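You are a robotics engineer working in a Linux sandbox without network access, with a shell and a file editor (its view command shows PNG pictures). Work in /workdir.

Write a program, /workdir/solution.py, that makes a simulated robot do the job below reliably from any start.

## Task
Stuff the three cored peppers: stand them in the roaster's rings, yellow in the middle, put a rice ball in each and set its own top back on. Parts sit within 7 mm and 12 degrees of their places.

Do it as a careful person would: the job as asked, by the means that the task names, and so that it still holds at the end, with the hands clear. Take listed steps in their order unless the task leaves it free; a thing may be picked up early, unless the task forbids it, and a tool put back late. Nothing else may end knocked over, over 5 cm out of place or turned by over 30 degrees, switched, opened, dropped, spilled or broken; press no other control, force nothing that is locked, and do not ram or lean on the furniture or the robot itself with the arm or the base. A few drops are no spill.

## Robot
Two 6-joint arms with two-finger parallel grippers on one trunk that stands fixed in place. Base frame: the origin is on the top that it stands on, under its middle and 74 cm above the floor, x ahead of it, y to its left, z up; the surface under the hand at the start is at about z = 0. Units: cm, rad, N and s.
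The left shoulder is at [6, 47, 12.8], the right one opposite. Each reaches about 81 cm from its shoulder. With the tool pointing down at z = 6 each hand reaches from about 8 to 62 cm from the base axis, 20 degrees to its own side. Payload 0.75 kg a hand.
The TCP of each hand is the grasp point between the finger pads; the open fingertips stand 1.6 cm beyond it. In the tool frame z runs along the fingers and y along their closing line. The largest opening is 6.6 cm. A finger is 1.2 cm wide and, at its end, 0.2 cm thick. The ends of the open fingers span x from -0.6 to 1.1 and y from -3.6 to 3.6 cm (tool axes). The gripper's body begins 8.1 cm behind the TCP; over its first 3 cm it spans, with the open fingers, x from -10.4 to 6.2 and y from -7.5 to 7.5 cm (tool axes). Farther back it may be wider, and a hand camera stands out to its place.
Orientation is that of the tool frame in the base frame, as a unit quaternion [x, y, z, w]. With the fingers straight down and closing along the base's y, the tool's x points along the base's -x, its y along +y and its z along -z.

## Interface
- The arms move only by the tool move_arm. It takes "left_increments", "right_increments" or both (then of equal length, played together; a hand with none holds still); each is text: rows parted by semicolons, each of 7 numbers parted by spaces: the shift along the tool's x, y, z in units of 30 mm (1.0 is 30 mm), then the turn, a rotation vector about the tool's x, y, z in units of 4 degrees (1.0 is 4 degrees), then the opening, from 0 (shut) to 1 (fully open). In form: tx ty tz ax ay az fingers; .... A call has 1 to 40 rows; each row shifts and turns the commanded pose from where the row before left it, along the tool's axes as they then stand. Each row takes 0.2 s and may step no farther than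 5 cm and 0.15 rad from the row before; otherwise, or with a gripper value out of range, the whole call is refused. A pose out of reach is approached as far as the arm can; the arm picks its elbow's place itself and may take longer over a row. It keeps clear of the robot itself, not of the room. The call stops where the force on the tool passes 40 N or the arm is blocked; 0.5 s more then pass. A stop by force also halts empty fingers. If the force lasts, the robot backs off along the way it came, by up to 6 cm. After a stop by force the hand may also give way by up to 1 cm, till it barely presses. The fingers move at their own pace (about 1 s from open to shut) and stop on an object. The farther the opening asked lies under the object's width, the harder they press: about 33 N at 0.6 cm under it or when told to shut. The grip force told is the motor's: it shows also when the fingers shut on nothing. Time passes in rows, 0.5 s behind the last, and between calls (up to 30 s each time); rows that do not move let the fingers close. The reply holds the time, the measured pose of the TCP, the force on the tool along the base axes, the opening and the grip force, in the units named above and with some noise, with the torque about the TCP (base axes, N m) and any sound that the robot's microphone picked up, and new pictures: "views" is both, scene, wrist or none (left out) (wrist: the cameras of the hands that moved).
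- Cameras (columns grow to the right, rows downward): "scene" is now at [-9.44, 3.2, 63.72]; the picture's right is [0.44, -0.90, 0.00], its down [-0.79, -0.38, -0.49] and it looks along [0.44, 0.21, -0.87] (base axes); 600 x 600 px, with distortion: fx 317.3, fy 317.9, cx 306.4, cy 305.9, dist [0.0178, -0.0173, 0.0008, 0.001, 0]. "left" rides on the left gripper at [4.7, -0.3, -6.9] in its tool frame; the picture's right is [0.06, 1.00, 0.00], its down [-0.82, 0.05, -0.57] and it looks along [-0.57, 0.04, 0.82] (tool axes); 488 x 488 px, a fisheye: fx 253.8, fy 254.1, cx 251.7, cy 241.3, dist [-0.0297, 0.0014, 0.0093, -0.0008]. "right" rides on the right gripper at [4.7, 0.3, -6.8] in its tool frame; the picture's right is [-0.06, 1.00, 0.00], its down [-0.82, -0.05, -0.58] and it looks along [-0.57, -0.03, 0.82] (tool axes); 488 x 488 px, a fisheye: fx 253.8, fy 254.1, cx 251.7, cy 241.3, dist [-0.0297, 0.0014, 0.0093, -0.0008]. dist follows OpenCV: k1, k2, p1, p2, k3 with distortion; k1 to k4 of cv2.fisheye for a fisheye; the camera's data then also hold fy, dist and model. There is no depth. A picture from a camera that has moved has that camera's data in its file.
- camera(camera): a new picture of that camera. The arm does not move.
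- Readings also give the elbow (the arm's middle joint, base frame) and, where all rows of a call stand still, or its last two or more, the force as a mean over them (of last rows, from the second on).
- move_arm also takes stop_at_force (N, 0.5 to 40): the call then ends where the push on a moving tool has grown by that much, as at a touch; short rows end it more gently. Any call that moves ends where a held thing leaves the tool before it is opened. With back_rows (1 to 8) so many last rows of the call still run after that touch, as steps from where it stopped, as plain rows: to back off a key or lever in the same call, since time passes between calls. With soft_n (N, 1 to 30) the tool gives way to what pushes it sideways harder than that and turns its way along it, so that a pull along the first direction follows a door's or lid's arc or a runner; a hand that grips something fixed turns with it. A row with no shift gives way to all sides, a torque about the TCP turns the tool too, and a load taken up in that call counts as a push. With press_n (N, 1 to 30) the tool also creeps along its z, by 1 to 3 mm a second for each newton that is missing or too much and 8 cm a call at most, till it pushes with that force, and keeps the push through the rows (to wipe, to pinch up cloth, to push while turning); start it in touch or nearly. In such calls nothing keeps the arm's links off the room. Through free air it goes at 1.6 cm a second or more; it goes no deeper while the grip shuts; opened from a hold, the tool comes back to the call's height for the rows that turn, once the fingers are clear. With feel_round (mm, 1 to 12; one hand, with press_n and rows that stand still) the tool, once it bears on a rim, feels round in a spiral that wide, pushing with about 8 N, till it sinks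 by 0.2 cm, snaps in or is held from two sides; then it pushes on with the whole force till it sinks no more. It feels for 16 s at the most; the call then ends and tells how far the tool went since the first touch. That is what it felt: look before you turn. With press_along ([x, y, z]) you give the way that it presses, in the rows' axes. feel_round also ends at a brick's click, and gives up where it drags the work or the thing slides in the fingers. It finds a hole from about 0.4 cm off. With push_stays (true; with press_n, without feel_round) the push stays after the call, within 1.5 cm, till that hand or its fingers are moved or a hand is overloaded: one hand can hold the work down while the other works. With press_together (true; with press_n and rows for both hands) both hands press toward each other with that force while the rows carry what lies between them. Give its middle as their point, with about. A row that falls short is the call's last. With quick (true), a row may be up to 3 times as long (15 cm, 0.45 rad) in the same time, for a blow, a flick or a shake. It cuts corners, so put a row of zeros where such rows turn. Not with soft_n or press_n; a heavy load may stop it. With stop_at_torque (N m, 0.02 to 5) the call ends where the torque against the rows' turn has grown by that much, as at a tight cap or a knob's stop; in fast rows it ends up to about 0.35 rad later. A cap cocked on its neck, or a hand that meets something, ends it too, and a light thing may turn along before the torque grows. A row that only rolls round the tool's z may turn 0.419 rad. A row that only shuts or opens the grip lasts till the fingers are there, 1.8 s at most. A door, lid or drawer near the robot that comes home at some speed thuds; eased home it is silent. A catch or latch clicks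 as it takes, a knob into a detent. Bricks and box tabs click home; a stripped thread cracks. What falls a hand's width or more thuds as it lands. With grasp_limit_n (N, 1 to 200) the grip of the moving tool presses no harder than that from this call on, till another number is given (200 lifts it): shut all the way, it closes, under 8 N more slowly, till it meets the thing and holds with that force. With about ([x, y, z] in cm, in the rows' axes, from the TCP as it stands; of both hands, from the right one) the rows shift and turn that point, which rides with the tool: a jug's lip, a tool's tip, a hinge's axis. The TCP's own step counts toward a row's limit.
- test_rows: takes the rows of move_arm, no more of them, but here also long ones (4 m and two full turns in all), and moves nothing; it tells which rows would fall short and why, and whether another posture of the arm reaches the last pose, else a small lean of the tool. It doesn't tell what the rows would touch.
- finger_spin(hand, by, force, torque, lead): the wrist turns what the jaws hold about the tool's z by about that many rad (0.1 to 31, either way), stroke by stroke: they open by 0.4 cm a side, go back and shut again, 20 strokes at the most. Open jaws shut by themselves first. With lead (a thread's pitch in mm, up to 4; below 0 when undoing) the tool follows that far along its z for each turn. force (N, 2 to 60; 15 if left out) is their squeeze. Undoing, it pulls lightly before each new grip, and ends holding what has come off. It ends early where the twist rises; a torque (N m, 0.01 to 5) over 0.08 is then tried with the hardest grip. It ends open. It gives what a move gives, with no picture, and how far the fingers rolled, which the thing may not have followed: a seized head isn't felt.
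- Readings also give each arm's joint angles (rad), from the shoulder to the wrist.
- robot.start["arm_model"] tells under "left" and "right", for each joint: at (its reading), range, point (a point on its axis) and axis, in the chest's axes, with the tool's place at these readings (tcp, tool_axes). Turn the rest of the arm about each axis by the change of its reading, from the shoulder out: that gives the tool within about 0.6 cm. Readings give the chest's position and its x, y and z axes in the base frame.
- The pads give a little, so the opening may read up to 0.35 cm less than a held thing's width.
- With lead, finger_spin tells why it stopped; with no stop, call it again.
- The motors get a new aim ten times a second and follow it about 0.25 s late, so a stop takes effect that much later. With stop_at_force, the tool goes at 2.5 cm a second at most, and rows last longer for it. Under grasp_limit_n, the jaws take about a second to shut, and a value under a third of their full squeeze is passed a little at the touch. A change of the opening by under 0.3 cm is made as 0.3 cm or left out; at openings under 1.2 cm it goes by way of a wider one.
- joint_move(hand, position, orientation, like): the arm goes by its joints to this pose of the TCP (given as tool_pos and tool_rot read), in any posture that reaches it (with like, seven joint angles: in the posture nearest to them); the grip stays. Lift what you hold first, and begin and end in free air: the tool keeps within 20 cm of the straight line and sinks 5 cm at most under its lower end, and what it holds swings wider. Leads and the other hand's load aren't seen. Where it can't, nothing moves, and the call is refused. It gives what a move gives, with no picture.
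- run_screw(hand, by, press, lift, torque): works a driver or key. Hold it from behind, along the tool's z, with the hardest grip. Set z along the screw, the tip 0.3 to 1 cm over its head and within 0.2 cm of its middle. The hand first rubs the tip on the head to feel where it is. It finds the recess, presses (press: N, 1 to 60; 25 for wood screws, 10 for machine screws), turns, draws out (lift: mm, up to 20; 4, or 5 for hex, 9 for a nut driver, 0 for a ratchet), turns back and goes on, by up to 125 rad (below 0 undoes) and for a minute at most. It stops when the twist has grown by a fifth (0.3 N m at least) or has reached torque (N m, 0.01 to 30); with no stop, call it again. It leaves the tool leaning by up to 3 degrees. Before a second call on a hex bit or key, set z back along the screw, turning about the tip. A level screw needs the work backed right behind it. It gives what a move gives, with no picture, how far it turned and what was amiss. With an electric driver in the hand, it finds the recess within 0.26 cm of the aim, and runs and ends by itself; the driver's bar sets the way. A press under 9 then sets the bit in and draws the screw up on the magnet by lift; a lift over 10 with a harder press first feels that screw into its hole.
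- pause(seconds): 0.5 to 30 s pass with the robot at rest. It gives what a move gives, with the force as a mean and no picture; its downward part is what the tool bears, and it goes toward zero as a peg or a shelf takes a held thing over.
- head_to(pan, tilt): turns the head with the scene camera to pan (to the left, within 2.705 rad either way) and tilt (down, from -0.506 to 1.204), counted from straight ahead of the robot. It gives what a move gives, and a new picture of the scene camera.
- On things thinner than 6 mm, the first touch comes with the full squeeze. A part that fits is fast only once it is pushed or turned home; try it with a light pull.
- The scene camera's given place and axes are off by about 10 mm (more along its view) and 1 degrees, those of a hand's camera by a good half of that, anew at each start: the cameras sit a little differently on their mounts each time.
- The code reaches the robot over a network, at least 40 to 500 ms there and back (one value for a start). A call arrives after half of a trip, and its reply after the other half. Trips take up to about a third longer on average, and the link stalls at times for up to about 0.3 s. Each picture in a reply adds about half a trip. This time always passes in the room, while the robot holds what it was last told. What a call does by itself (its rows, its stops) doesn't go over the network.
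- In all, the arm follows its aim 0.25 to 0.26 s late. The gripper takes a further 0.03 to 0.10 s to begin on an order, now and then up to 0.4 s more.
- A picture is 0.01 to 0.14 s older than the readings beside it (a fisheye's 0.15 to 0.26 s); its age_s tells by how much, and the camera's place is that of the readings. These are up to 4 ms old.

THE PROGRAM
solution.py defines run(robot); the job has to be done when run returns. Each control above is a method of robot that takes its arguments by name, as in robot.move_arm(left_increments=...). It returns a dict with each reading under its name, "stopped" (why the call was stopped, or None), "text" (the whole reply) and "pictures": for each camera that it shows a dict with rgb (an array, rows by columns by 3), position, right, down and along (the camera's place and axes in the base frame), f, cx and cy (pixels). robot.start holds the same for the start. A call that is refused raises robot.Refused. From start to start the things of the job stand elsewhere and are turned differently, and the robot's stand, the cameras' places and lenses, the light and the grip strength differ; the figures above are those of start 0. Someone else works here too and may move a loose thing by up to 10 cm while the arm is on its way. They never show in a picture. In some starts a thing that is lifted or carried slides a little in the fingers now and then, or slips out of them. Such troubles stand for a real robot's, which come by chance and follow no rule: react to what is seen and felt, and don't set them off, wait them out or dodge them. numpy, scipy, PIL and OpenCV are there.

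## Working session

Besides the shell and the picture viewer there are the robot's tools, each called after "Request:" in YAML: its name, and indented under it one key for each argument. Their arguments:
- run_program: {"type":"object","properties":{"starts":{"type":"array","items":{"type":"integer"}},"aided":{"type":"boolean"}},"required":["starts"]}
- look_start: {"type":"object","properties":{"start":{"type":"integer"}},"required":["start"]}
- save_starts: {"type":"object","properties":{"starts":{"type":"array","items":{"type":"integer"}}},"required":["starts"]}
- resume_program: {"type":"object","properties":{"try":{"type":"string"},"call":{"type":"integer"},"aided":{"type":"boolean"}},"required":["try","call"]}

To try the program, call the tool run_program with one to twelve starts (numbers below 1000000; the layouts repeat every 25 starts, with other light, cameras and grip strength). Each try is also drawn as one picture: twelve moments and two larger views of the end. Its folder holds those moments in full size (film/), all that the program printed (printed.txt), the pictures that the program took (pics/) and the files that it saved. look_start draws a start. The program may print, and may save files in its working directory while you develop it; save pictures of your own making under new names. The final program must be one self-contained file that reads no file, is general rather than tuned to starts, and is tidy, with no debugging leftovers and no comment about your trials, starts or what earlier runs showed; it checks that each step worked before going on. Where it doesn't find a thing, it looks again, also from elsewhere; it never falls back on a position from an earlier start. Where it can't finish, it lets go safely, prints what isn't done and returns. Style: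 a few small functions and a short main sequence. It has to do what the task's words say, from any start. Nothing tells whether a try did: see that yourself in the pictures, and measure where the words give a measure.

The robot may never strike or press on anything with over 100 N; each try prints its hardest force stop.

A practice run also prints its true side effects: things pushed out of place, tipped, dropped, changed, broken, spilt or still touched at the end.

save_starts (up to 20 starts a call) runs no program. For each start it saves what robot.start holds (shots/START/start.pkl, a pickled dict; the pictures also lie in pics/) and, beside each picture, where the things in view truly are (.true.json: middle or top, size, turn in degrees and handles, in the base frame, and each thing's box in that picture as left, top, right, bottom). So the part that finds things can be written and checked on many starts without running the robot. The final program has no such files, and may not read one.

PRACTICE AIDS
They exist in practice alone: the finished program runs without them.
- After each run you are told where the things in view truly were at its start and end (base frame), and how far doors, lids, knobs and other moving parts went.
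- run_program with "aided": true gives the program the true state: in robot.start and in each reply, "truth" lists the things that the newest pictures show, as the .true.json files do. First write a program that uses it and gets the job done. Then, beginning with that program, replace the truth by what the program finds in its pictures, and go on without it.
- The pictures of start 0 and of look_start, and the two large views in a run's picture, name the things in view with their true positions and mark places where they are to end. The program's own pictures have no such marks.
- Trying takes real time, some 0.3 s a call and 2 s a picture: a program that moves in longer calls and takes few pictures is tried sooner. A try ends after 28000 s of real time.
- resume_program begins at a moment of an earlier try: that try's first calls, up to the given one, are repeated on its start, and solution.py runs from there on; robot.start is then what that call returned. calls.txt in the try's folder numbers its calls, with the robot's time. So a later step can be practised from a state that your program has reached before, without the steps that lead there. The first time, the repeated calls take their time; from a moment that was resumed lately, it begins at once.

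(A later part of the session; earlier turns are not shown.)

```bash
cd /workdir/dev; cat src/d_see.py
```

```text
# ---------------------------------------------------------------- pictures

def project(picture, points):
    """Pixels of points that are given in the camera's own axes."""
    x, y, z = np.moveaxis(points, -1, 0)
    k = picture['dist']
    if picture['model'] == 'fisheye':
        r = np.hypot(x, y) + 1e-9
        angle = np.arctan2(r, z)
        a2 = np.minimum(angle * angle, 2)
        scale = angle * (1 + a2 * (k[0] + a2 * (k[1] + a2 * (k[2] + a2 * k[3])))) / r
        x, y = x * scale, y * scale
    else:
        x, y = x / np.maximum(z, 1e-3), y / np.maximum(z, 1e-3)
        r2 = np.minimum(x * x + y * y, 3)
        scale = 1 + r2 * (k[0] + r2 * (k[1] + r2 * k[4]))
        x, y = (x * scale + 2 * k[2] * x * y + k[3] * (r2 + 2 * x * x),
                y * scale + 2 * k[3] * x * y + k[2] * (r2 + 2 * y * y))
    return np.stack([picture['f'] * x + picture['cx'], picture['fy'] * y + picture['cy']], -1)


def told_pose(picture):
    pose = shift(*picture['position'])
    pose[:3, :3] = Rotation.from_matrix(np.transpose([picture[a] for a in ('right', 'down', 'along')])).as_matrix()
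    return pose


def sample(image, pixels):
    """The image's values at these pixels; zero outside it."""
    flat = np.clip(pixels.reshape(-1, 2), -9, 9999).astype(np.float32)
    padded = np.concatenate([flat, np.zeros((-len(flat) % 256, 2), np.float32)]).reshape(-1, 256, 2)
    values = cv2.remap(image, padded, None, cv2.INTER_LINEAR).reshape(-1, *image.shape[2:])
    return values[:len(flat)].reshape(pixels.shape[:-1] + image.shape[2:])


def table_colour(pictures):
    """The usual colour of the table top in one camera's pictures; colours are judged against it."""
    spots = box(np.arange(8, 46.0), np.arange(-5, 34.0), (0,))
    seen = np.concatenate([sample(p['rgb'].astype(np.float32), project(p, moved(inv(told_pose(p)), spots)))
                           for p in pictures])
    seen = seen[(seen[:, 1] > 35) & (seen.max(1) < 250)]
    warmth = np.log((seen[:, 0] + 2) / (seen[:, 2] + 2))
    usual = np.median(warmth)
    for _ in range(3):
        usual = np.median(warmth[abs(warmth - usual) < 0.3])
    seen = seen[abs(warmth - usual) < 0.15]
    return np.median(seen / seen[:, 1:2], 0)


def tones(rgb):
    """Brightness, and redness and blueness against green, each as a logarithm."""
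    r, g, b = np.moveaxis(rgb, -1, 0)
    return np.log((r + g + b) / 3 + 12), np.log((r + 2) / (g + 2)), np.log((b + 2) / (g + 2))


LIKENESS = {
    'red': lambda u, v: sigmoid((u - 0.5 + 0.1 * v) / 0.07),
    'yellow': lambda u, v: sigmoid((-v - 0.55) / 0.07) * sigmoid((u + 0.17) / 0.04) * sigmoid((0.6 - u) / 0.05),
    'green': lambda u, v: sigmoid((-u - 0.28 - 0.25 * np.maximum(v, -0.2)) / 0.04) * sigmoid((0.15 - v) / 0.06),
    'blue': lambda u, v: sigmoid((v - u - 0.75) / 0.08) * sigmoid((v - 0.3) / 0.05),
    'table': lambda u, v: sigmoid((0.13 - np.hypot(u, v)) / 0.02),
    'stem end': lambda u, v: np.exp(-0.5 * ((u + 0.135) / 0.06) ** 2 - 0.5 * ((v + 0.19) / 0.14) ** 2)}
EDGE_DOUBT = {'rice': 0.06, 'green': 0.035}
SHADE = {'red': (1, -1, 0), 'yellow': (0, 1, -1), 'blue': (-1, 0, 1)}


def graininess(rgb):
    """How strongly and evenly the brightness changes in all directions, where the colour is light to deep brown."""
    def around(values):
        return cv2.GaussianBlur(values, (0, 0), 2.5)

    brightness, u, v = tones(rgb)
    dx, dy = cv2.Sobel(brightness, -1, 1, 0) / 8, cv2.Sobel(brightness, -1, 0, 1) / 8
    mean, uneven = around(dx * dx + dy * dy) / 2, np.hypot(around(dx * dx - dy * dy) / 2, around(dx * dy))
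    least, most = np.sqrt(np.maximum(mean - uneven, 0)), np.sqrt(mean + uneven) + 1e-4
    brown = sigmoid((0.17 - abs(around(u + 0.65 * v) - 0.07)) / 0.02) * sigmoid((0.42 - abs(around(v) + 0.2)) / 0.03)
    return brown * sigmoid((least - 0.025) / 0.004) * sigmoid((least / most - 0.45) / 0.04)


def rice_patches(rgb, size):
    """Where rice grains show: grainy patches of at least this size in pixels."""
    disc = cv2.getStructuringElement(cv2.MORPH_ELLIPSE, (size, size))
    grains = cv2.morphologyEx((255 * graininess(rgb)).astype(np.uint8), cv2.MORPH_CLOSE, disc)
    return cv2.morphologyEx(grains, cv2.MORPH_OPEN, disc[1:-1, 1:-1])


class View:
    """A picture, with its colours set against the table's, and where it was taken from."""

    def __init__(self, picture, table, joints, width, calibration):
        self.picture, self.joints, self.width = picture, joints, width
        self.on_hand = picture['model'] == 'fisheye'
        self.told = told_pose(picture)
        self.nudge = np.zeros(6)
        rgb = cv2.GaussianBlur(picture['rgb'].astype(np.float32), (0, 0), 0.7) / table
        self.image = np.minimum(32 * rgb, 65535).astype(np.uint16)
        self.rice = rice_patches(rgb, 11 if self.on_hand else 7)
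        self.place(calibration)

    def rgb(self, pixels):
        return sample(self.image, pixels) / np.float32(32)

    def likeness(self, cue, pixels):
        """How much these pixels look like a colour or like rice, from 0 to 1."""
        return sample(self.rice, pixels) / 255 if cue == 'rice' else LIKENESS[cue](*tones(self.rgb(pixels))[1:])

    def shows(self, pixels):
        """Which pixels are in the picture and not covered by the arm."""
        return sample(self.free, pixels) > 252

    def mounting(self, calibration):
        """The hand camera's pose in the tool frame."""
        return inv(tool_pose(self.joints)) @ self.told @ calibration.mount

    def pose_by(self, calibration):
        pose = calibration.tool(self.joints) @ self.mounting(calibration) if self.on_hand else self.told
        return pose @ twist(self.nudge)

    def place(self, calibration):
        """Work out the camera's pose and which pixels the arm itself covers."""
        self.pose = self.pose_by(calibration)
        self.eye, self.inverse = self.pose[:3, 3], inv(self.pose)
        size = len(self.image)
        self.free = np.zeros((size, size), np.uint8)
        cv2.circle(self.free, (size // 2, size // 2), int(size * (0.53 if self.on_hand else 1)), 255, -1)
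        upper, fore, tool = calibration.links(self.joints)
        links = [(upper, np.r_[UPPER_ARM_SPHERES, rod((0, 0, 0), (0, 0, 27), 3.5, 10)])]
        if not self.on_hand:
            links += [(fore, FOREARM_SPHERES), (tool, GRIPPER_SPHERES)]
        for pose, spheres in links:
            for sphere in spheres:
                self.cover(moved(pose, DIRECTIONS * (sphere[3] + 2) + sphere[:3]), 1)
        for finger in finger_corners(self.width, np.linspace(0, 8, 9)):
            for piece in zip(finger, finger[1:]):
                self.cover(moved(tool, np.concatenate(piece)), 7)
        self.free[:4] = self.free[-28:] = self.free[:, :4] = self.free[:, -4:] = 0

    def cover(self, points, border):
        if (moved(self.inverse, points)[:, 2] > 0.2).all():
            hull = cv2.convexHull(np.clip(self.pixels(points), -3000, 3000).astype(np.int32))
            cv2.fillConvexPoly(self.free, hull, 0)
            cv2.polylines(self.free, [hull], True, 0, border)

    def pixels(self, points):
        return project(self.picture, moved(self.inverse, points))

    def sees(self, points, solids=()):
        seen = self.shows(self.pixels(points))
        for planes in [*OWN_BASE, *solids]:
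            seen[seen] = ~crosses(self.eye, points[seen], planes)
        return seen


# ---------------------------------------------------------------- fitting outlines

def outward(pixels, span):
    """Outward normals of a closed curve in a picture."""
    along = np.roll(pixels, -span, 0) - np.roll(pixels, span, 0)
    normals = np.c_[along[:, 1], -along[:, 0]] / (norm(along, axis=1, keepdims=True) + 1e-9)
    return normals * np.sign(np.sum(normals * (pixels - pixels.mean(0))))


def outlines(view, thing):
    """The curves that a thing shows from this view, as (cue, points in its own frame, normals in the picture)."""
    def curve(cue, points, keep=slice(None), span=1):
        return cue, points[keep], outward(view.pixels(moved(thing.pose, points)), span)[keep]

    eye = (inv(thing.pose) @ view.pose)[:3, 3]
    surface = SURFACE[thing.kind]
    if thing.kind == 'roaster':
        rim = surface[:len(surface) // 2]
        far_side = (outward(rim[:, :2], 1) * (eye - rim)[:, :2]).sum(1) < 0.25 * eye[2]
        return [curve('blue', rim, far_side)] + [curve('wire', ring) for ring in RINGS]
    pixels = view.pixels(moved(thing.pose, surface))
    x, y = (pixels - (pixels.min(0) + pixels.max(0)) / 2).T
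    sector = ((np.arctan2(y, x) / np.pi + 1) * (16 if thing.kind == 'ball' else 36)).astype(int)
    order = np.argsort(sector * 1e7 + x * x + y * y)
    curves = [curve(thing.colour, surface[order[np.diff(sector[order], append=-1) != 0]], span=2)]
    if thing.kind == 'pepper' and eye[2] - PEPPER_HEIGHT > 0.35 * norm(eye) and norm(eye) < 32:
        curves.append(curve('hollow', INNER_RIM))
    return curves


def edge_strength(view, cue, lines):
    """Along search lines that run outward: how much each spot looks like the edge, and a sharper measure."""
    def slope(values, sigma, order=1):
        return gaussian_filter1d(values, sigma, axis=1, order=order)

    rgb = view.rgb(lines)
    brightness, u, v = tones(rgb)
    if cue == 'wire':
        strength = 70 * slope(v - u, 3, 2)
        return strength, strength
    if cue == 'hollow':
        return 14 * slope(brightness, 2), slope(brightness, 1.5)
    if cue in SHADE:
        return -7.5 * slope(LIKENESS[cue](u, v), 3), -slope(rgb @ SHADE[cue], 1.5)
    # Grains are patchy and green skin mirrors the table: take the best edge just beyond where they show.
    if cue == 'rice':
        contrast = 14 * norm(slope(np.stack([0.35 * brightness, 2 * u, 2 * v], -1), 2.5), axis=2)
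        likeness = slope(view.likeness(cue, lines), 5, 0)
        inside = 0.3 + 0.7 * np.max([np.roll(likeness, k, 1) for k in (6, 14, 22)], 0)
        return 1.3 * contrast / (contrast + 0.5) * inside * (1 - np.roll(likeness, -10, 1)), contrast
    change, likeness = norm(slope(rgb, 1.8), axis=2), slope(LIKENESS[cue](u, v), 1.5, 0)
    contrast = 18 * change / (slope(rgb, 4, 0).mean(2) + 8)
    inside = np.max([np.roll(likeness, k, 1) * (1 - k / 70) for k in (4, 9, 15, 22)], 0)
    return 1.5 * contrast / (contrast + 0.7) * inside * (1 - np.roll(likeness, -4, 1)), change


class Match:
    """Where the outline of a thing is found in a view, looking up to reach cm from where it is expected."""

    def __init__(self, view, thing, others, reach):
        self.view, self.thing = view, thing
        self.points, self.normals, self.found, self.expected = np.zeros((0, 3)), np.zeros((0, 2)), np.zeros((0, 2)), 0
        offset = (view.inverse @ [*thing.middle, 1])[:3]
        if offset[2] < (0.1 if thing.kind == 'roaster' else 0.35) * norm(offset):
            return
        self.scale = view.picture['f'] / norm(offset)
        stride = max(0.5, 0.033 * self.scale)
        reach = max(int(reach * self.scale / stride), 4)
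        window = 4 + reach // 5
        steps = np.arange(-reach - window - 24, reach + window + 25)
        curves = []
        for cue, points, normals in outlines(view, thing):
            keep = self.unhidden(moved(thing.pose, points), cue, others)
            if keep.sum() >= 6:
                pixels = view.pixels(moved(thing.pose, points[keep]))
                lines = pixels[:, None] + stride * steps[:, None] * normals[keep, None]
                strength, sharp = edge_strength(view, cue, lines)
                strength = np.clip(strength, 0, 1) * view.shows(lines)
                curves.append((points[keep], normals[keep], pixels, strength, sharp))
        if not curves:
            return
        points, normals, pixels, strength, sharp = map(np.concatenate, zip(*curves))
        rows = np.arange(len(points))
        shifts = np.stack(grid(*[np.linspace(-reach, reach, min(2 * reach + 1, 25))] * 2), 1)
        shifts = shifts[norm(shifts, axis=1) <= reach]
        along = np.rint(shifts @ normals.T).astype(int)
        agreement = gaussian_filter1d(strength, 1 + reach / 10, axis=1)[rows, along - steps[0]].sum(1)
        centre = along[np.argmax(agreement * (1 - 0.1 * (norm(shifts, axis=1) / reach) ** 2))]
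        peak = np.argmax(strength * np.maximum(1 - ((steps - centre[:, None]) / (window + 1)) ** 4, 0), 1)
        good = strength[rows, peak] > 0.42
        peak = np.argmax(np.where(abs(steps - steps[peak, None]) <= 3, sharp, -np.inf), 1).clip(1, len(steps) - 2)
        a, b, c = (sharp[rows, peak + k] for k in (-1, 0, 1))
        spot = stride * (steps[peak] + np.clip(0.5 * (a - c) / np.minimum(a - 2 * b + c, -1e-9), -1, 1))
        self.points, self.normals, self.expected = points[good], normals[good], len(points)
        self.found = (pixels + spot[:, None] * normals)[good]
        self.noise = 0.45 + self.scale * EDGE_DOUBT.get(thing.colour, 0.012)

    def unhidden(self, points, cue, others):
        """Which points are in plain sight, and not in front of something of the same colour."""
        keep = self.view.sees(points)
        for other in others:
            for k, planes in enumerate(other.solids if other.kind != 'roaster' else [other.body]):
                alike = k == 0 and cue in (other.colour, 'wire')
                keep[keep] = ~crosses(self.view.eye, points[keep], planes, beyond=alike)
        if self.thing.kind == 'top':
            keep[keep] = ~crosses(self.view.eye, points[keep], self.thing.solids[1], beyond=True)
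        return keep

    def linearised(self):
        """Misses in units of their noise, and their slopes for a twist of the thing and of the camera."""
        relative = self.view.inverse @ self.thing.pose
        seen = moved(relative, self.points)
        nudged = seen + 1e-4 * np.eye(4, 3)[:, None]
        across = ((project(self.view.picture, nudged) - self.found) * self.normals).sum(-1) / self.noise
        gradient = (across[:3] - across[3]).T / 1e-4
        own = gradient @ relative[:3, :3]
        return across[3], np.c_[own, np.cross(self.points, own)], -np.c_[gradient, np.cross(seen, gradient)]

    def agreeing(self, slack=1):
        return np.exp(-0.5 * (self.linearised()[0] / (2 * slack)) ** 2).sum() if len(self.points) else 0.0


def matches(views, thing, things, reach):
    others = [t for t in things if t is not thing]
    return [m for m in (Match(view, thing, others, reach) for view in views) if m.expected]


def weights(misses, match, reach):
    """Outliers count less, the more so the narrower the search has become."""
    tolerance = max(1.5, 0.15 * reach * match.scale / match.noise)
    return 0.25 / tolerance / (1 + (misses / tolerance) ** 2)


def fit(thing, views, things, spread, reaches=(0.8, 0.4, 0.2, 0.15), slack=1, pivot=np.eye(4)):
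    """Fit a thing's pose, known to within spread about a pivot; gives the share of its outline that then agrees."""
    axes = pivot[:3, :3]
    lever = np.block([[axes, np.cross(pivot[:3, 3], axes.T).T], [0 * axes, axes]])
    prior, stiffness, found = thing.pose @ pivot, 1 / np.square(spread), []
    for reach in reaches:
        found = matches(views, thing, things, reach)
        for _ in range(3):
            normal, pull = np.diag(stiffness), stiffness * step_between(thing.pose @ pivot, prior)
            for match in found:
                misses, slopes, _ = match.linearised()
                weighted = (slopes @ lever).T * weights(misses, match, reach)
                normal, pull = normal + weighted @ slopes @ lever, pull - weighted @ misses
            thing.pose = thing.pose @ pivot @ twist(np.linalg.solve(normal, pull)) @ inv(pivot)
    return sum(m.agreeing(slack) for m in found) / (sum(m.expected for m in found) + 4 * len(views))


def agreement(views, things):
    found = [m for thing in things for m in matches(views, thing, things, 0.15)]
    return sum(m.agreeing() for m in found) / (sum(m.expected for m in found) + 1)


def look_into(pepper, views, things):
    """Note whether a pepper holds a rice ball, if any view shows its inside."""
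    points = moved(pepper.pose, drum(0.9, (BALL_SEAT + 1.3,)))
    covers = [s for t in things if t.kind != 'roaster' and t is not pepper for s in t.solids]
    eyes = [(inv(pepper.pose) @ view.pose)[:3, 3] - [0, 0, BALL_SEAT] for view in views]
    shown = [np.mean(view.likeness('rice', view.pixels(points)) * (1 - view.likeness(pepper.colour, view.pixels(points))))
             for view, eye in zip(views, eyes)
             if 0.75 * norm(eye) < eye[2] and norm(eye) < 32 and view.sees(points, covers).all()]
    note('into', pepper, shown)
    if shown:
        pepper.filled = bool(max(shown) > 0.3)


def face_stem(top, views):
    """Turn a top's frame by quarter turns, so that its stem leans along y."""
    ends = moved(top.pose @ QUARTERS, STEM_END + drum(0.15, (0,)))
    pale = sum(np.mean(view.likeness('stem end', view.pixels(ends)) * view.shows(view.pixels(ends)), 1) for view in views)
    top.pose = top.pose @ QUARTERS[np.argmax(pale)]


RESTING = np.array([3, 3, 0.005, 0.0003, 0.0003, 0.5])
ANYHOW = np.array([2, 2, 2, 0.5, 0.5, 0.5])
BALL_ANYWHERE = np.array([1, 1, 1, 0.001, 0.001, 0.001])


def spread_of(thing):
    return {'roaster': RESTING, 'ball': BALL_ANYWHERE}.get(thing.kind, ANYHOW)


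def fingertip_misses(views):
    """A function that tells by how many pixels a calibration misses the corners of the open fingertips."""
    views = [view for view in views if view.on_hand]
    image = np.percentile([view.image.mean(2, np.float32) for view in views], 70, axis=0).astype(np.float32)
    corners = np.array([[0.8, side * views[0].width / 2, 1.64] for side in (-1, 1)])

    def expected(calibration):
        return project(views[0].picture, moved(inv(views[0].mounting(calibration)), corners))

    found = []
    for inward, middle in zip((0.7, -0.7), expected(Calibration())):
        patch = middle + np.stack(grid(*[np.arange(-60, 60, 0.25)] * 2), 1)
        level = sample(image, patch)
        dark = patch[level < np.percentile(level, [4, 60]).mean()]
        found.append(dark[np.argmax(dark @ [inward, -1])])
    return lambda calibration: (expected(calibration) - found).ravel()


def calibrate(calibration, views, things, reaches):
    """Adjust the calibration, the things and (slightly) each view, till outlines and fingertips agree."""
    size = len(calibration.values)
    first_view = size + 6 * len(things)
    play = [[0.04] * 3 + [0.0025] * 3 if view.on_hand else [1.2] * 3 + [0.02] * 3 for view in views]
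    standing = [abs(t.pose[2, 3]) < 0.45 and tilt_of(t.pose) < 5 * DEG for t in things]
    spreads = [np.array([3, 3, 0.03, 0.01, 0.01, 0.5]) if flat and t.kind != 'roaster' else spread_of(t)
               for t, flat in zip(things, standing)]
    priors = [shift(*t.pose[:2, 3]) @ turn(Z, yaw_of(t.pose)) if flat else t.pose for t, flat in zip(things, standing)]
    stiffness = 1 / np.concatenate([Calibration.SPREAD, *spreads, *play]) ** 2
    tips = fingertip_misses(views)
    for reach in reaches:
        found = [m for thing in things for m in matches(views, thing, things, reach)]
        probes = [Calibration(calibration.values + 1e-4 * e) for e in np.eye(size)]
        levers = [np.transpose([step_between(view.pose, view.pose_by(p)) for p in probes]) / 1e-4 for view in views]
        tip_slopes = np.array([tips(p) - tips(calibration) for p in probes]) / 1e-4
        for _ in range(3):
            normal = np.diag(stiffness)
            pull = stiffness * np.concatenate([-calibration.values, *(step_between(t.pose, p) for t, p in zip(things, priors)),
                                               *(-view.nudge for view in views)])
            weighted = tip_slopes * 2 / (1 + (tips(calibration) / 5) ** 2)
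            normal[:size, :size] += weighted @ tip_slopes.T
            pull[:size] -= weighted @ tips(calibration)
            for match in found:
                misses, by_thing, by_camera = match.linearised()
                i, k = things.index(match.thing), views.index(match.view)
                slopes = np.c_[by_camera @ levers[k], by_thing, by_camera]
                columns = np.r_[:size, size + 6 * i:size + 6 * i + 6, first_view + 6 * k:first_view + 6 * k + 6]
                weighted = slopes.T * weights(misses, match, reach)
                normal[np.ix_(columns, columns)] += weighted @ slopes
                pull[columns] -= weighted @ misses
            step = np.linalg.solve(normal, pull)
            calibration = Calibration(calibration.values + step[:size])
            for thing, change in zip(things, step[size:first_view].reshape(-1, 6)):
                thing.pose = thing.pose @ twist(change)
            for view, change in zip(views, step[first_view:].reshape(-1, 6)):
                view.nudge = view.nudge + change
                view.place(calibration)
    return calibration


# ---------------------------------------------------------------- searching the table

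TABLE_X, TABLE_Y = np.arange(-4, 74, 0.8), np.arange(-22, 76, 0.8)


def votes(views, colours, heights, solids=()):
    """For each colour, how strongly the views agree that it fills each spot above the table."""
    def count(spots):
        total, counts = 0.6, 0
        for view in views:
            pixels = view.pixels(spots)
            weight = view.sees(spots, solids) * np.minimum((30 / norm(spots - view.eye, axis=1)) ** 2, 1)
            total, counts = total + weight, counts + weight * [view.likeness(colour, pixels) for colour in colours]
        return (counts / total).T

    shares = in_parts(count, box(TABLE_X, TABLE_Y, heights), 16000)
    return dict(zip(colours, shares.T.reshape(len(colours), len(TABLE_X), len(TABLE_Y), -1)))


def sight_roaster(views, solids=()):
    """The roaster, placed where a patch of its size on the table is bluest."""
    blue = votes(views, ['blue'], [1.0], solids)['blue'][..., 0].astype(np.float32)
    offsets = box(*[np.arange(-22, 23) * 0.8] * 2, (0,))
    yaws, scores = np.arange(0, 180, 4) * DEG, []
    for yaw in yaws:
        outside = (abs(moved(turn(Z, -yaw), offsets)[:, :2]) - PAN_HALF).max(1).reshape(45, 45)
        shape = (outside < 0) - 0.7 * (abs(outside - 1.5) <= 1.5)
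        scores.append(cv2.filter2D(blue, -1, shape / (outside < 0).sum(), borderType=cv2.BORDER_CONSTANT))
    k, i, j = np.unravel_index(np.argmax(scores), np.shape(scores))
    return Thing('roaster', 'blue', shift(TABLE_X[i], TABLE_Y[j]) @ turn(Z, yaws[k]))


SEARCH_HEIGHTS = np.arange(-0.4, 9, 0.8)
SEARCH_SPOTS = box(TABLE_X, TABLE_Y, SEARCH_HEIGHTS)
GOOD_FIT = 0.5


def rivals(colour, things):
    """The bodies of the known things that would account for this colour."""
    return [t.body for t in things if t.colour == colour or (colour, t.kind) == ('rice', 'pepper')]


def unexplained(vote, colour, things):
    """The middles of the strongest clumps of votes outside the known things."""
    outside = distance(SEARCH_SPOTS, rivals(colour, things)) > 0.3
    vote = gaussian_filter(vote ** 2 * outside.reshape(vote.shape), (1.6, 1.6, 1.0), mode='constant')
    spots = []
    while len(spots) < 4 and vote.max() > 0.05:
        i, j, k = np.unravel_index(np.argmax(vote), vote.shape)
        spots.append(np.array([TABLE_X[i], TABLE_Y[j], SEARCH_HEIGHTS[k]]))
        vote[np.hypot(TABLE_X[:, None] - TABLE_X[i], TABLE_Y - TABLE_Y[j]) < 3.2] = 0
    return spots


def attitudes(kind):
    """The ways a thing may stand or lie, the usual ones first."""
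    around = turn(Z, np.arange(8) * 45 * DEG)
    odd = {'pepper': [*around @ turn(Y, 81 * DEG), *around[::2] @ turn(Y, 40 * DEG), *around[:2] @ DOWN],
           'top': [*around @ turn(Y, 135 * DEG)]}
    return [around[:2], odd[kind]] if kind in odd else [around[:1]]


def best_views(views, spot, solids, count=5):
    rim = spot + 2 * DIRECTIONS
    worth = [view.sees(rim, solids).mean() ** 2 / norm(view.eye - spot) for view in views]
    return [views[k] for k in np.argsort(worth)[::-1][:count] if worth[k] > 0.004]


def possible(thing, things, slack):
    """Whether a thing could be where it was fitted: resting on something, and not inside another."""
    points = moved(thing.pose, np.r_[SURFACE[thing.kind], [STEM_END * [0, 0, thing.kind == 'top']]])
    highest_rest = 3.4 if any(t.kind == 'roaster' and distance(thing.middle, t.solids) < 5 for t in things) else 1.6
    return (-0.5 * slack < points[:, 2].min() < highest_rest + 3 * (thing.kind != 'pepper')
            and distance(points, rivals(thing.colour, things)).min() > -0.7)


def search(kind, colour, spots, views, things, solids, slack):
    """The thing that fits best at any of these spots, or None."""
    best, best_share = None, GOOD_FIT
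    for rarity, group in enumerate(attitudes(kind)):
        for spot in spots:
            near = best_views(views, spot, solids)
            if len(near) < 2 or distance(spot, rivals(colour, things)) < 0:
                continue
            tries = [Thing(kind, colour, shift(*spot) @ a @ shift(z=-MIDDLE[kind])) for a in group]
            shares = [fit(t, near, things, spread_of(t), (1.5, 0.8), 3) for t in tries]
            for thing in [tries[k] for k in np.argsort(shares)[::-1][:3]]:
                reaches = np.maximum((0.8, 0.5, 0.3, 0.2), 0.2 * slack)
                share = fit(thing, near, things, spread_of(thing), reaches, slack) - 0.04 * rarity
                if share > best_share and possible(thing, things, slack):
                    best, best_share = thing, share
            if best_share > 0.76:
                return best
    return best


def lacking(things):
    """Kind and colour of the things that are not among these."""
    known = [(t.kind, t.colour) for t in things]
    balls = sum(t.kind == 'ball' or t.filled for t in things)
    return [w for w in itertools.product(('pepper', 'top'), COLOURS) if w not in known] + [('ball', 'rice')] * (3 - balls)


def search_all(views, things, solids, slack=1):
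    """These things together with whatever else of the job shows in the views."""
    things = list(things)
    vote = votes(views, [*COLOURS, 'rice'], SEARCH_HEIGHTS, solids)

    def add(kind, colour):
        thing = search(kind, colour, unexplained(vote[colour], colour, things), views, things, solids, slack)
        if thing and kind == 'top':
            face_stem(thing, best_views(views, thing.middle, solids))
        things.extend([thing] if thing else [])

    for kind, colour in lacking(things):
        if kind in ('pepper', 'top'):
            add(kind, colour)
    if slack == 1:
        for pepper in [t for t in things if t.kind == 'pepper']:
            look_into(pepper, views, things)
        for _ in range(lacking(things).count(('ball', 'rice'))):
            add('ball', 'rice')
    return things


def bare_spots(views, solids):
    """A few roomy places on the bare table, in easy reach."""
    bare = gaussian_filter(votes(views, ['table'], [0.0])['table'][..., 0], 1) > 0.4
    spots = box(TABLE_X, TABLE_Y, (1.0,))
    room = np.minimum(0.8 * cv2.distanceTransform(bare.astype(np.uint8), cv2.DIST_L2, 5).ravel() + 3, distance(spots, solids))
    worth = np.minimum(room, 11) - 0.25 * abs(norm(spots[:, :2] - SHOULDER[:2], axis=1) - 38) - 9 * (room < 6.5) - 9 * (spots[:, 0] < 9)
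    chosen = []
    for _ in range(3):
        chosen.append(spots[np.argmax(worth)])
        worth[norm(spots - chosen[-1], axis=1) < 8] = -99
    return [shift(*spot[:2]) for spot in chosen]


LEAFLET_HALF, LEAFLET_SLANT, LEAFLET_LEAN = 21.0, 28.2, 20 * DEG


def step_across(views, inner, outer):
    """How much warmer in colour than the inner points the outer ones are, over all views."""
    total = count = 0
    for view in views:
        pixels = view.pixels(np.stack([inner, outer]))
        seen, (_, u, v) = view.shows(pixels).all(0), tones(view.rgb(pixels))
        inside, outside = (v - u).clip(0, 0.7)
        total, count = total + (seen * (inside - outside).clip(-0.25, 0.25)).sum(-1), count + seen.sum(-1)
    return total / (count + 10)


def find_wall(views, axis, places, stretch):
    """Where along an axis the table ends."""
    def edge(offset):
        return np.stack([box(*[[place + offset], stretch][::1 if axis == X else -1], (0,)) for place in places])

    return places[np.argmax(gaussian_filter1d(step_across(views, edge(0.7), edge(-0.7)), 1.5))]


def find_leaflet(views):
    """The pose of the standing leaflet's face, at the middle of its lower edge."""
    def border(inset):
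        half = LEAFLET_HALF - inset
        return np.r_[box((0,), np.linspace(-19, 19, 14), (inset,)), box((0,), (-half, half), np.linspace(1, 26, 8)),
                     box((0,), np.linspace(-19, 19, 6), (LEAFLET_SLANT - inset,))]

    best = np.array([52.0, 16.0, 0.0])
    for step, counts in ((1.5, (8, 14, 4)), (0.5, (3, 3, 3))):
        tries = best + box(*[np.arange(-n, n + 1) for n in counts]) * step * [1, 1, 3 * DEG]
        poses = shift(tries[:, 0], tries[:, 1]) @ turn(Z, tries[:, 2]) @ turn(Y, LEAFLET_LEAN)
        k = np.argmax(step_across(views, moved(poses, border(step)), moved(poses, border(-step))))
        best = tries[k]
    return poses[k]


def find_room(views):
    """The walls and the leaflet, as solids."""
    left = find_wall(views, Y, np.arange(52, 85, 0.2), np.arange(14, 66.0))
    back = find_wall(views, X, np.arange(60, 85, 0.2), np.arange(left - 24, left - 1))
    face = find_leaflet(views)
    tent = moved(turn(Y, -LEAFLET_LEAN), box((0, 19.3), (-LEAFLET_HALF, LEAFLET_HALF), (0,)))
    tent = np.r_[tent, box((0,), (-LEAFLET_HALF, LEAFLET_HALF), (LEAFLET_SLANT,))]
    return [solid(box((-99, 99), (left, 99), (-9, 99))), solid(box((back, 99), (-99, 99), (-9, 99))),
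            solid(tent, face)]
```

```bash
cd /workdir/dev; cat src/a_geom.py src/b_kin.py src/c_things.py
```

```text
"""Stuff three cored peppers, working with the left arm and the camera on its hand.

The arm's readings are some degrees off, so a round of pictures first calibrates arm and camera.
Every thing is measured by fitting the outline of its known shape to the pictures.
Lengths are in cm, angles in rad, and poses are 4 x 4 matrices in the base frame.
"""
import collections
import functools
import itertools

import cv2
import numpy as np
from numpy.linalg import inv, norm
from scipy.ndimage import gaussian_filter, gaussian_filter1d
from scipy.spatial.transform import Rotation

DEG = np.pi / 180
X, Y, Z = 0, 1, 2


class Trouble(Exception):
    """A step did not work out; the table has to be looked over before going on."""


# ---------------------------------------------------------------- poses

def shift(x=0.0, y=0.0, z=0.0):
    offset = np.stack(np.broadcast_arrays(x, y, z), -1)
    pose = np.tile(np.eye(4), offset.shape[:-1] + (1, 1))
    pose[..., :3, 3] = offset
    return pose


def turn(axis, angle):
    i, j = (axis + 1) % 3, (axis + 2) % 3
    pose = np.tile(np.eye(4), np.shape(angle) + (1, 1))
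    pose[..., i, i] = pose[..., j, j] = np.cos(angle)
    pose[..., j, i] = np.sin(angle)
    pose[..., i, j] = -pose[..., j, i]
    return pose


def twist(step):
    """The pose that shifts by step[:3] and turns by the rotation vector step[3:]."""
    pose = shift(*step[:3])
    pose[:3, :3] = Rotation.from_rotvec(step[3:]).as_matrix()
    return pose


def step_between(start, end):
    """Shift and rotation vector from one pose to another, in the axes of the first."""
    change = inv(start) @ end
    return np.r_[change[:3, 3], Rotation.from_matrix(change[:3, :3]).as_rotvec()]


def moved(pose, points):
    return points @ np.swapaxes(pose[..., :3, :3], -1, -2) + pose[..., None, :3, 3]


def tilt_of(pose):
    return np.arccos(np.clip(pose[..., 2, 2], -1, 1))


def yaw_of(pose):
    return np.arctan2(pose[1, 0] - pose[0, 1], pose[0, 0] + pose[1, 1])


def grid(*axes):
    """All combinations of the given values, one array for each axis."""
    return [a.ravel() for a in np.meshgrid(*axes, indexing='ij')]


def in_parts(function, array, size):
    """Apply a function to a long array part by part, to spare memory."""
    return np.concatenate([function(array[k:k + size]) for k in range(0, len(array) or 1, size)])


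def sigmoid(x):
    return 1 / (1 + np.exp(-np.clip(x, -30, 30)))


# ---------------------------------------------------------------- convex solids

DIRECTIONS = np.array([d for d in itertools.product((-1, 0, 1), repeat=3) if any(d)])
DIRECTIONS = DIRECTIONS / norm(DIRECTIONS, axis=1, keepdims=True)


def solid(points, pose=np.eye(4)):
    """The bounding planes of a convex solid round points that are given in a pose's frame."""
    normals = DIRECTIONS @ pose[:3, :3].T
    return np.c_[normals, (moved(pose, points) @ normals.T).max(0)].astype(np.float32)


def box(xs, ys, zs):
    return np.stack(grid(xs, ys, zs), 1)


def drum(radius, zs):
    angle, z = grid(np.arange(16) * np.pi / 8, zs)
    return np.c_[radius * np.cos(angle), radius * np.sin(angle), z]


def distance(points, solids):
    """How far points are from the nearest of the solids (never too large a figure)."""
    def nearest(part):
        part, gap = part.T.astype(np.float32), np.full(len(part), np.inf, np.float32)
        for planes in solids:
            np.minimum(gap, (planes[:, :3] @ part - planes[:, 3:]).max(0), out=gap)
        return gap

    return in_parts(nearest, points.reshape(-1, 3), 8000).reshape(points.shape[:-1])


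def crosses(eye, points, planes, beyond=False):
    """Whether the sight lines to these points (or also beyond them) pass through a solid."""
    slope = (points - eye) @ planes[:, :3].T
    reach = (planes[:, 3] - planes[:, :3] @ eye) / np.where(abs(slope) < 1e-9, 1e-9, slope)
    enter = np.where(slope <= -1e-9, reach, 0).max(-1)
    leave = np.where(slope > -1e-9, reach, np.inf).min(-1)
    return (enter < leave) & (leave > 0) & (beyond | (enter < 1))


def rod(start, end, radius, count):
    """A row of spheres (x, y, z, radius)."""
    return np.c_[np.linspace(start, end, count), np.full(count, radius)]


# ---------------------------------------------------------------- the left arm's geometry

SHOULDER = np.array([6.0, 47.0, 12.8])
UPPER_ARM = np.array([5.96, 0.0, 30.01])
FOREARM, HAND = 30.0, 19.97
LOWEST = np.array([-2.0, -1.7, 0.6, -2.6, 0.25, -2.85])
HIGHEST = np.array([2.2, 1.15, 3.0, 2.6, 2.15, 2.85])
FULL_OPENING = 6.6
PAD = np.array([0.28, 0.0, 0.9])
DOWN = turn(Y, np.pi)
QUARTERS = turn(Z, np.arange(4) * np.pi / 2)


def link_poses(joints):
    """Poses of upper arm, forearm and tool."""
    q = np.moveaxis(joints, -1, 0)
    upper = shift(*SHOULDER) @ turn(Z, -q[0]) @ turn(Y, q[1])
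    fore = upper @ shift(*UPPER_ARM) @ turn(Y, q[2])
    wrist = fore @ shift(z=FOREARM) @ turn(Z, -q[3]) @ turn(Y, q[4])
    return upper, fore, wrist @ turn(Z, -q[5]) @ shift(z=HAND)


def tool_pose(joints):
    return link_poses(joints)[2]


def joints_for(tool):
    """Elbow-up joint angles for tool poses; out of reach the elbow comes out straight."""
    x, y, z = np.moveaxis(tool[..., :3, 3] - HAND * tool[..., :3, 2] - SHOULDER, -1, 0)
    upper, bend = norm(UPPER_ARM), np.arctan2(UPPER_ARM[0], UPPER_ARM[2])
    span = np.sqrt(x * x + y * y + z * z)
    lean = np.arctan2(np.hypot(x, y), z)
    near = lean - np.arccos(np.clip((upper ** 2 + span ** 2 - FOREARM ** 2) / (2 * upper * span), -1, 1))
    far = lean + np.arccos(np.clip((FOREARM ** 2 + span ** 2 - upper ** 2) / (2 * FOREARM * span), -1, 1))
    waist = -np.arctan2(y, x)
    w = turn(Y, -far) @ turn(Z, waist) @ tool
    return np.stack([waist, near - bend, far - near + bend, -np.arctan2(w[..., 1, 2], w[..., 0, 2]),
                     tilt_of(w), -np.arctan2(w[..., 2, 1], -w[..., 2, 0])], -1)


def within_limits(joints):
    return ((joints > LOWEST) & (joints < HIGHEST)).all(-1)


class Calibration:
    """How the arm and its camera truly lie: joint offsets, sag, the arm's footing and the camera's mount."""
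    SPREAD = np.r_[[0.015] * 3, 0.05, 0.02, 0.05, [0.007] * 4, 0.3, [0.006] * 2, [0.4, 0.4, 0.8], [0.01] * 3]

    def __init__(self, values=np.zeros(19)):
        self.values = values
        self.offsets, self.sag = values[:6], values[6:10]
        self.footing = shift(*SHOULDER) @ twist(np.r_[0, 0, values[10:13], 0]) @ shift(*-SHOULDER)
        self.mount = twist(values[13:])

    def joint_errors(self, joints):
        q = np.moveaxis(joints, -1, 0)
        fore = q[1] + q[2]
        hand = np.sin(fore) * np.cos(q[4]) + np.cos(fore) * np.cos(q[3]) * np.sin(q[4])
        elbow = np.sin(fore) + 0.3 * hand
        loads = [np.sin(q[1] + 0.2) + 0.7 * elbow, elbow, np.sin(fore) * np.sin(q[3]) * np.sin(q[4]),
                 np.sin(fore) * np.cos(q[3]) * np.cos(q[4]) + np.cos(fore) * np.sin(q[4])]
        errors = np.zeros_like(joints) + self.offsets
        errors[..., 1:5] += np.stack(loads, -1) * self.sag
        return errors

    def links(self, joints):
        return [self.footing @ pose for pose in link_poses(joints + self.joint_errors(joints))]

    def tool(self, joints):
        return self.links(joints)[2]

    def joints(self, tool):
        true = joints_for(inv(self.footing) @ tool)
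        return true - self.joint_errors(true - self.joint_errors(true))


OWN_BASE = [solid(drum(11, (0, 2.5)), shift(*SHOULDER[:2])), solid(drum(7.8, (0, 16)), shift(*SHOULDER[:2]))]
# The robot itself refuses to bring the hand, as it reads it, into these.
KEEP_OUT = [solid(drum(11.6, (0, 3.3)), shift(*SHOULDER[:2])), solid(drum(10.2, (0, 8.4)), shift(*SHOULDER[:2])),
            solid(box((-14, 6), (36.6, 57.4), (0, 8.6)))]
HEAD_POLE = solid(drum(5, (0, 80)), turn(Y, -11 * DEG))
UPPER_ARM_SPHERES = np.r_[rod((0, 0, 10), (0, 0, 24), 2.8, 4), rod((1, 0, 29), UPPER_ARM, 4.2, 2)]
UPPER_ARM_BOX = solid(box((-4, 4), (-4.8, 4.8), (0, 32)))
FOREARM_SPHERES = rod((0, 0, 5), (0, 0, FOREARM), 3.6, 7)
GRIPPER_SPHERES = np.r_[rod((0, -6.1, -8.5), (0, 6.1, -8.5), 1.9, 7),
                        rod((4.9, 0, -8.2), (3.5, 0, -10.5), 1.6, 2),
                        rod((-1.8, 0, -11.4), (0, 0, -HAND), 3.5, 4),
                        rod((-9, -0.8, -11.6), (-9, 0.8, -11.6), 2.8, 2),
                        rod((-6, 0, -12), (-6, 0, -12), 2.4, 1)]


def finger_corners(opening, back):
    """Corners of both fingers' cross-sections this far back from their tips: side, section, corner, xyz."""
    back = np.asarray(back, float)[:, None]
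    inner = opening / 2 + 0.09 * back
    outer = inner + np.minimum(0.2 + 0.39 * back, 2.3)
    half = np.minimum(0.55 + 0.35 * back, 2.6)
    x, y = PAD[X] + half * [1, 1, -1, -1], np.where([True, False, False, True], inner, outer)
    return np.stack([np.stack(np.broadcast_arrays(x, side * y, 1.6 - back), -1) for side in (-1, 1)])


def hand_spheres(opening):
    """Spheres in the tool frame that outline gripper and fingers."""
    corners = finger_corners(opening, [0, 1.2, 2.6, 4.2, 6])
    points = np.r_[corners.reshape(-1, 3), corners[:, 2:, 1:3].mean(2).reshape(-1, 3)]
    return np.r_[GRIPPER_SPHERES, np.c_[points, np.zeros(len(points))]]


# ---------------------------------------------------------------- the things

COLOURS = ('yellow', 'red', 'green')
PEPPER_HEIGHT, BALL_RADIUS, BALL_SEAT = 5.5, 1.68, 2.35
RING_SPACING, RING_RADIUS, RING_HEIGHT, PAN_FLOOR = 8.22, 3.37, 3.06, 0.4
PAN_HALF, PAN_CORNER, PAN_HEIGHT = np.array([13.71, 5.37]), 1.78, 2.02


def lobed(radii, heights, lobes=(), rows=22, columns=96):
    """Surface points of a body with this profile and a four-lobed section, notched on its x and y axes."""
    along = np.r_[0, np.cumsum(np.hypot(np.diff(radii), np.diff(heights)))]
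    s, angle = grid(np.linspace(0, along[-1], rows), np.arange(columns) * 2 * np.pi / columns)
    r = np.interp(s, along, radii) * (1 + sum(c * np.cos(4 * (k + 1) * angle) for k, c in enumerate(lobes)))
    return np.c_[r * np.cos(angle), r * np.sin(angle), np.interp(s, along, heights)]


def pan_outline():
    angle = np.arange(4)[:, None] * np.pi / 2 + np.linspace(0, np.pi / 2, 8)
    corners = np.array([[1, 1], [-1, 1], [-1, -1], [1, -1]])[:, None] * (PAN_HALF - PAN_CORNER)
    loop = (corners + PAN_CORNER * np.stack([np.cos(angle), np.sin(angle)], -1)).reshape(-1, 2)
    loop = np.r_[loop, loop[:1]]
    along = np.r_[0, np.cumsum(norm(np.diff(loop, axis=0), axis=1))]
    s = np.linspace(0, along[-1], 96, endpoint=False)
    return np.c_[np.interp(s, along, loop[:, 0]), np.interp(s, along, loop[:, 1]), np.full(96, PAN_HEIGHT)]


PEPPER_LOBES = (-0.05, -0.011, -0.003, -0.003)
ARC = np.linspace(0, np.pi, 19)
SURFACE = {
    'pepper': lobed([1.53, 1.8, 2.04, 2.26, 2.4, 2.52, 2.63, 2.7, 2.78, 2.83],
                    [0, 0.15, 0.4, 0.8, 1.4, 2.2, 3, 4, 4.8, PEPPER_HEIGHT], PEPPER_LOBES, 28),
    'top': lobed([2.7, 2.74, 2.67, 2.47, 2.14, 1.8], [0, 0.36, 0.79, 1.12, 1.32, 1.44],
                 (-0.057, -0.014, -0.006, -0.003), 12),
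    'ball': lobed(BALL_RADIUS * np.sin(ARC), -1.76 * np.cos(ARC), rows=30, columns=64),
    'roaster': np.r_[pan_outline(), pan_outline() * [1, 1, 0]]}
STEM = np.r_[drum(0.9, (1.4,)), drum(1.2, (3.9,))]
STEM_END = np.array([0, 0.75, 3.78])
STEM_GRIP = shift(z=1.5) @ turn(X, -18 * DEG) @ shift(z=1.3)
INNER_RIM = lobed([2.83, 2.83], [PEPPER_HEIGHT] * 2, PEPPER_LOBES, 1, 48)
INNER_RIM[:, :2] *= 1 - 0.445 / norm(INNER_RIM[:, :2], axis=1, keepdims=True)
RINGS = [lobed([RING_RADIUS] * 2, [RING_HEIGHT] * 2, (), 1, 40) + [k * RING_SPACING, 0, 0] for k in (-1, 0, 1)]
ROASTER_PARTS = [box(xs, ys, (0, PAN_HEIGHT)) for side in (-1, 1) for xs, ys in (
    (side * (PAN_HALF[0] - [0, 0.4]), PAN_HALF[1] * np.array([-1, 1])),
    (PAN_HALF[0] * np.array([-1, 1]), side * (PAN_HALF[1] - [0, 0.4])))]
ROASTER_PARTS += [moved(shift(k * RING_SPACING) @ turn(Z, j * np.pi / 4), box((3.1, 3.45), (-1.3, 1.3), (0, RING_HEIGHT)))
                  for k in (-1, 0, 1) for j in range(8)]
MIDDLE = {'pepper': 3.0, 'top': 0.7, 'ball': 0.0, 'roaster': 1.5}


class Thing:
    """A pepper, top, loose rice ball or the roaster. The frame is at its foot, a ball's at its middle."""

    def __init__(self, kind, colour, pose):
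        self.kind, self.colour, self.pose = kind, colour, pose
        self.well_seen = self.accepted = self.filled = False
        self.tries, self.times_rested, self.way = 0, 0, kind
        self.name = {'ball': 'rice ball', 'roaster': 'roaster'}.get(kind, f'{colour} {kind}')

    @property
    def middle(self):
        return (self.pose @ [0, 0, MIDDLE[self.kind], 1])[:3]

    @property
    def body(self):
        return solid(SURFACE[self.kind][::3], self.pose)

    @property
    def solids(self):
        extra = {'top': STEM, 'roaster': np.concatenate(RINGS) * 1.04}
        return [self.body] + ([solid(extra[self.kind], self.pose)] if self.kind in extra else [])

    def over(self, roaster):
        return (abs((inv(roaster.pose) @ [*self.middle, 1])[:2]) < PAN_HALF).all()
```

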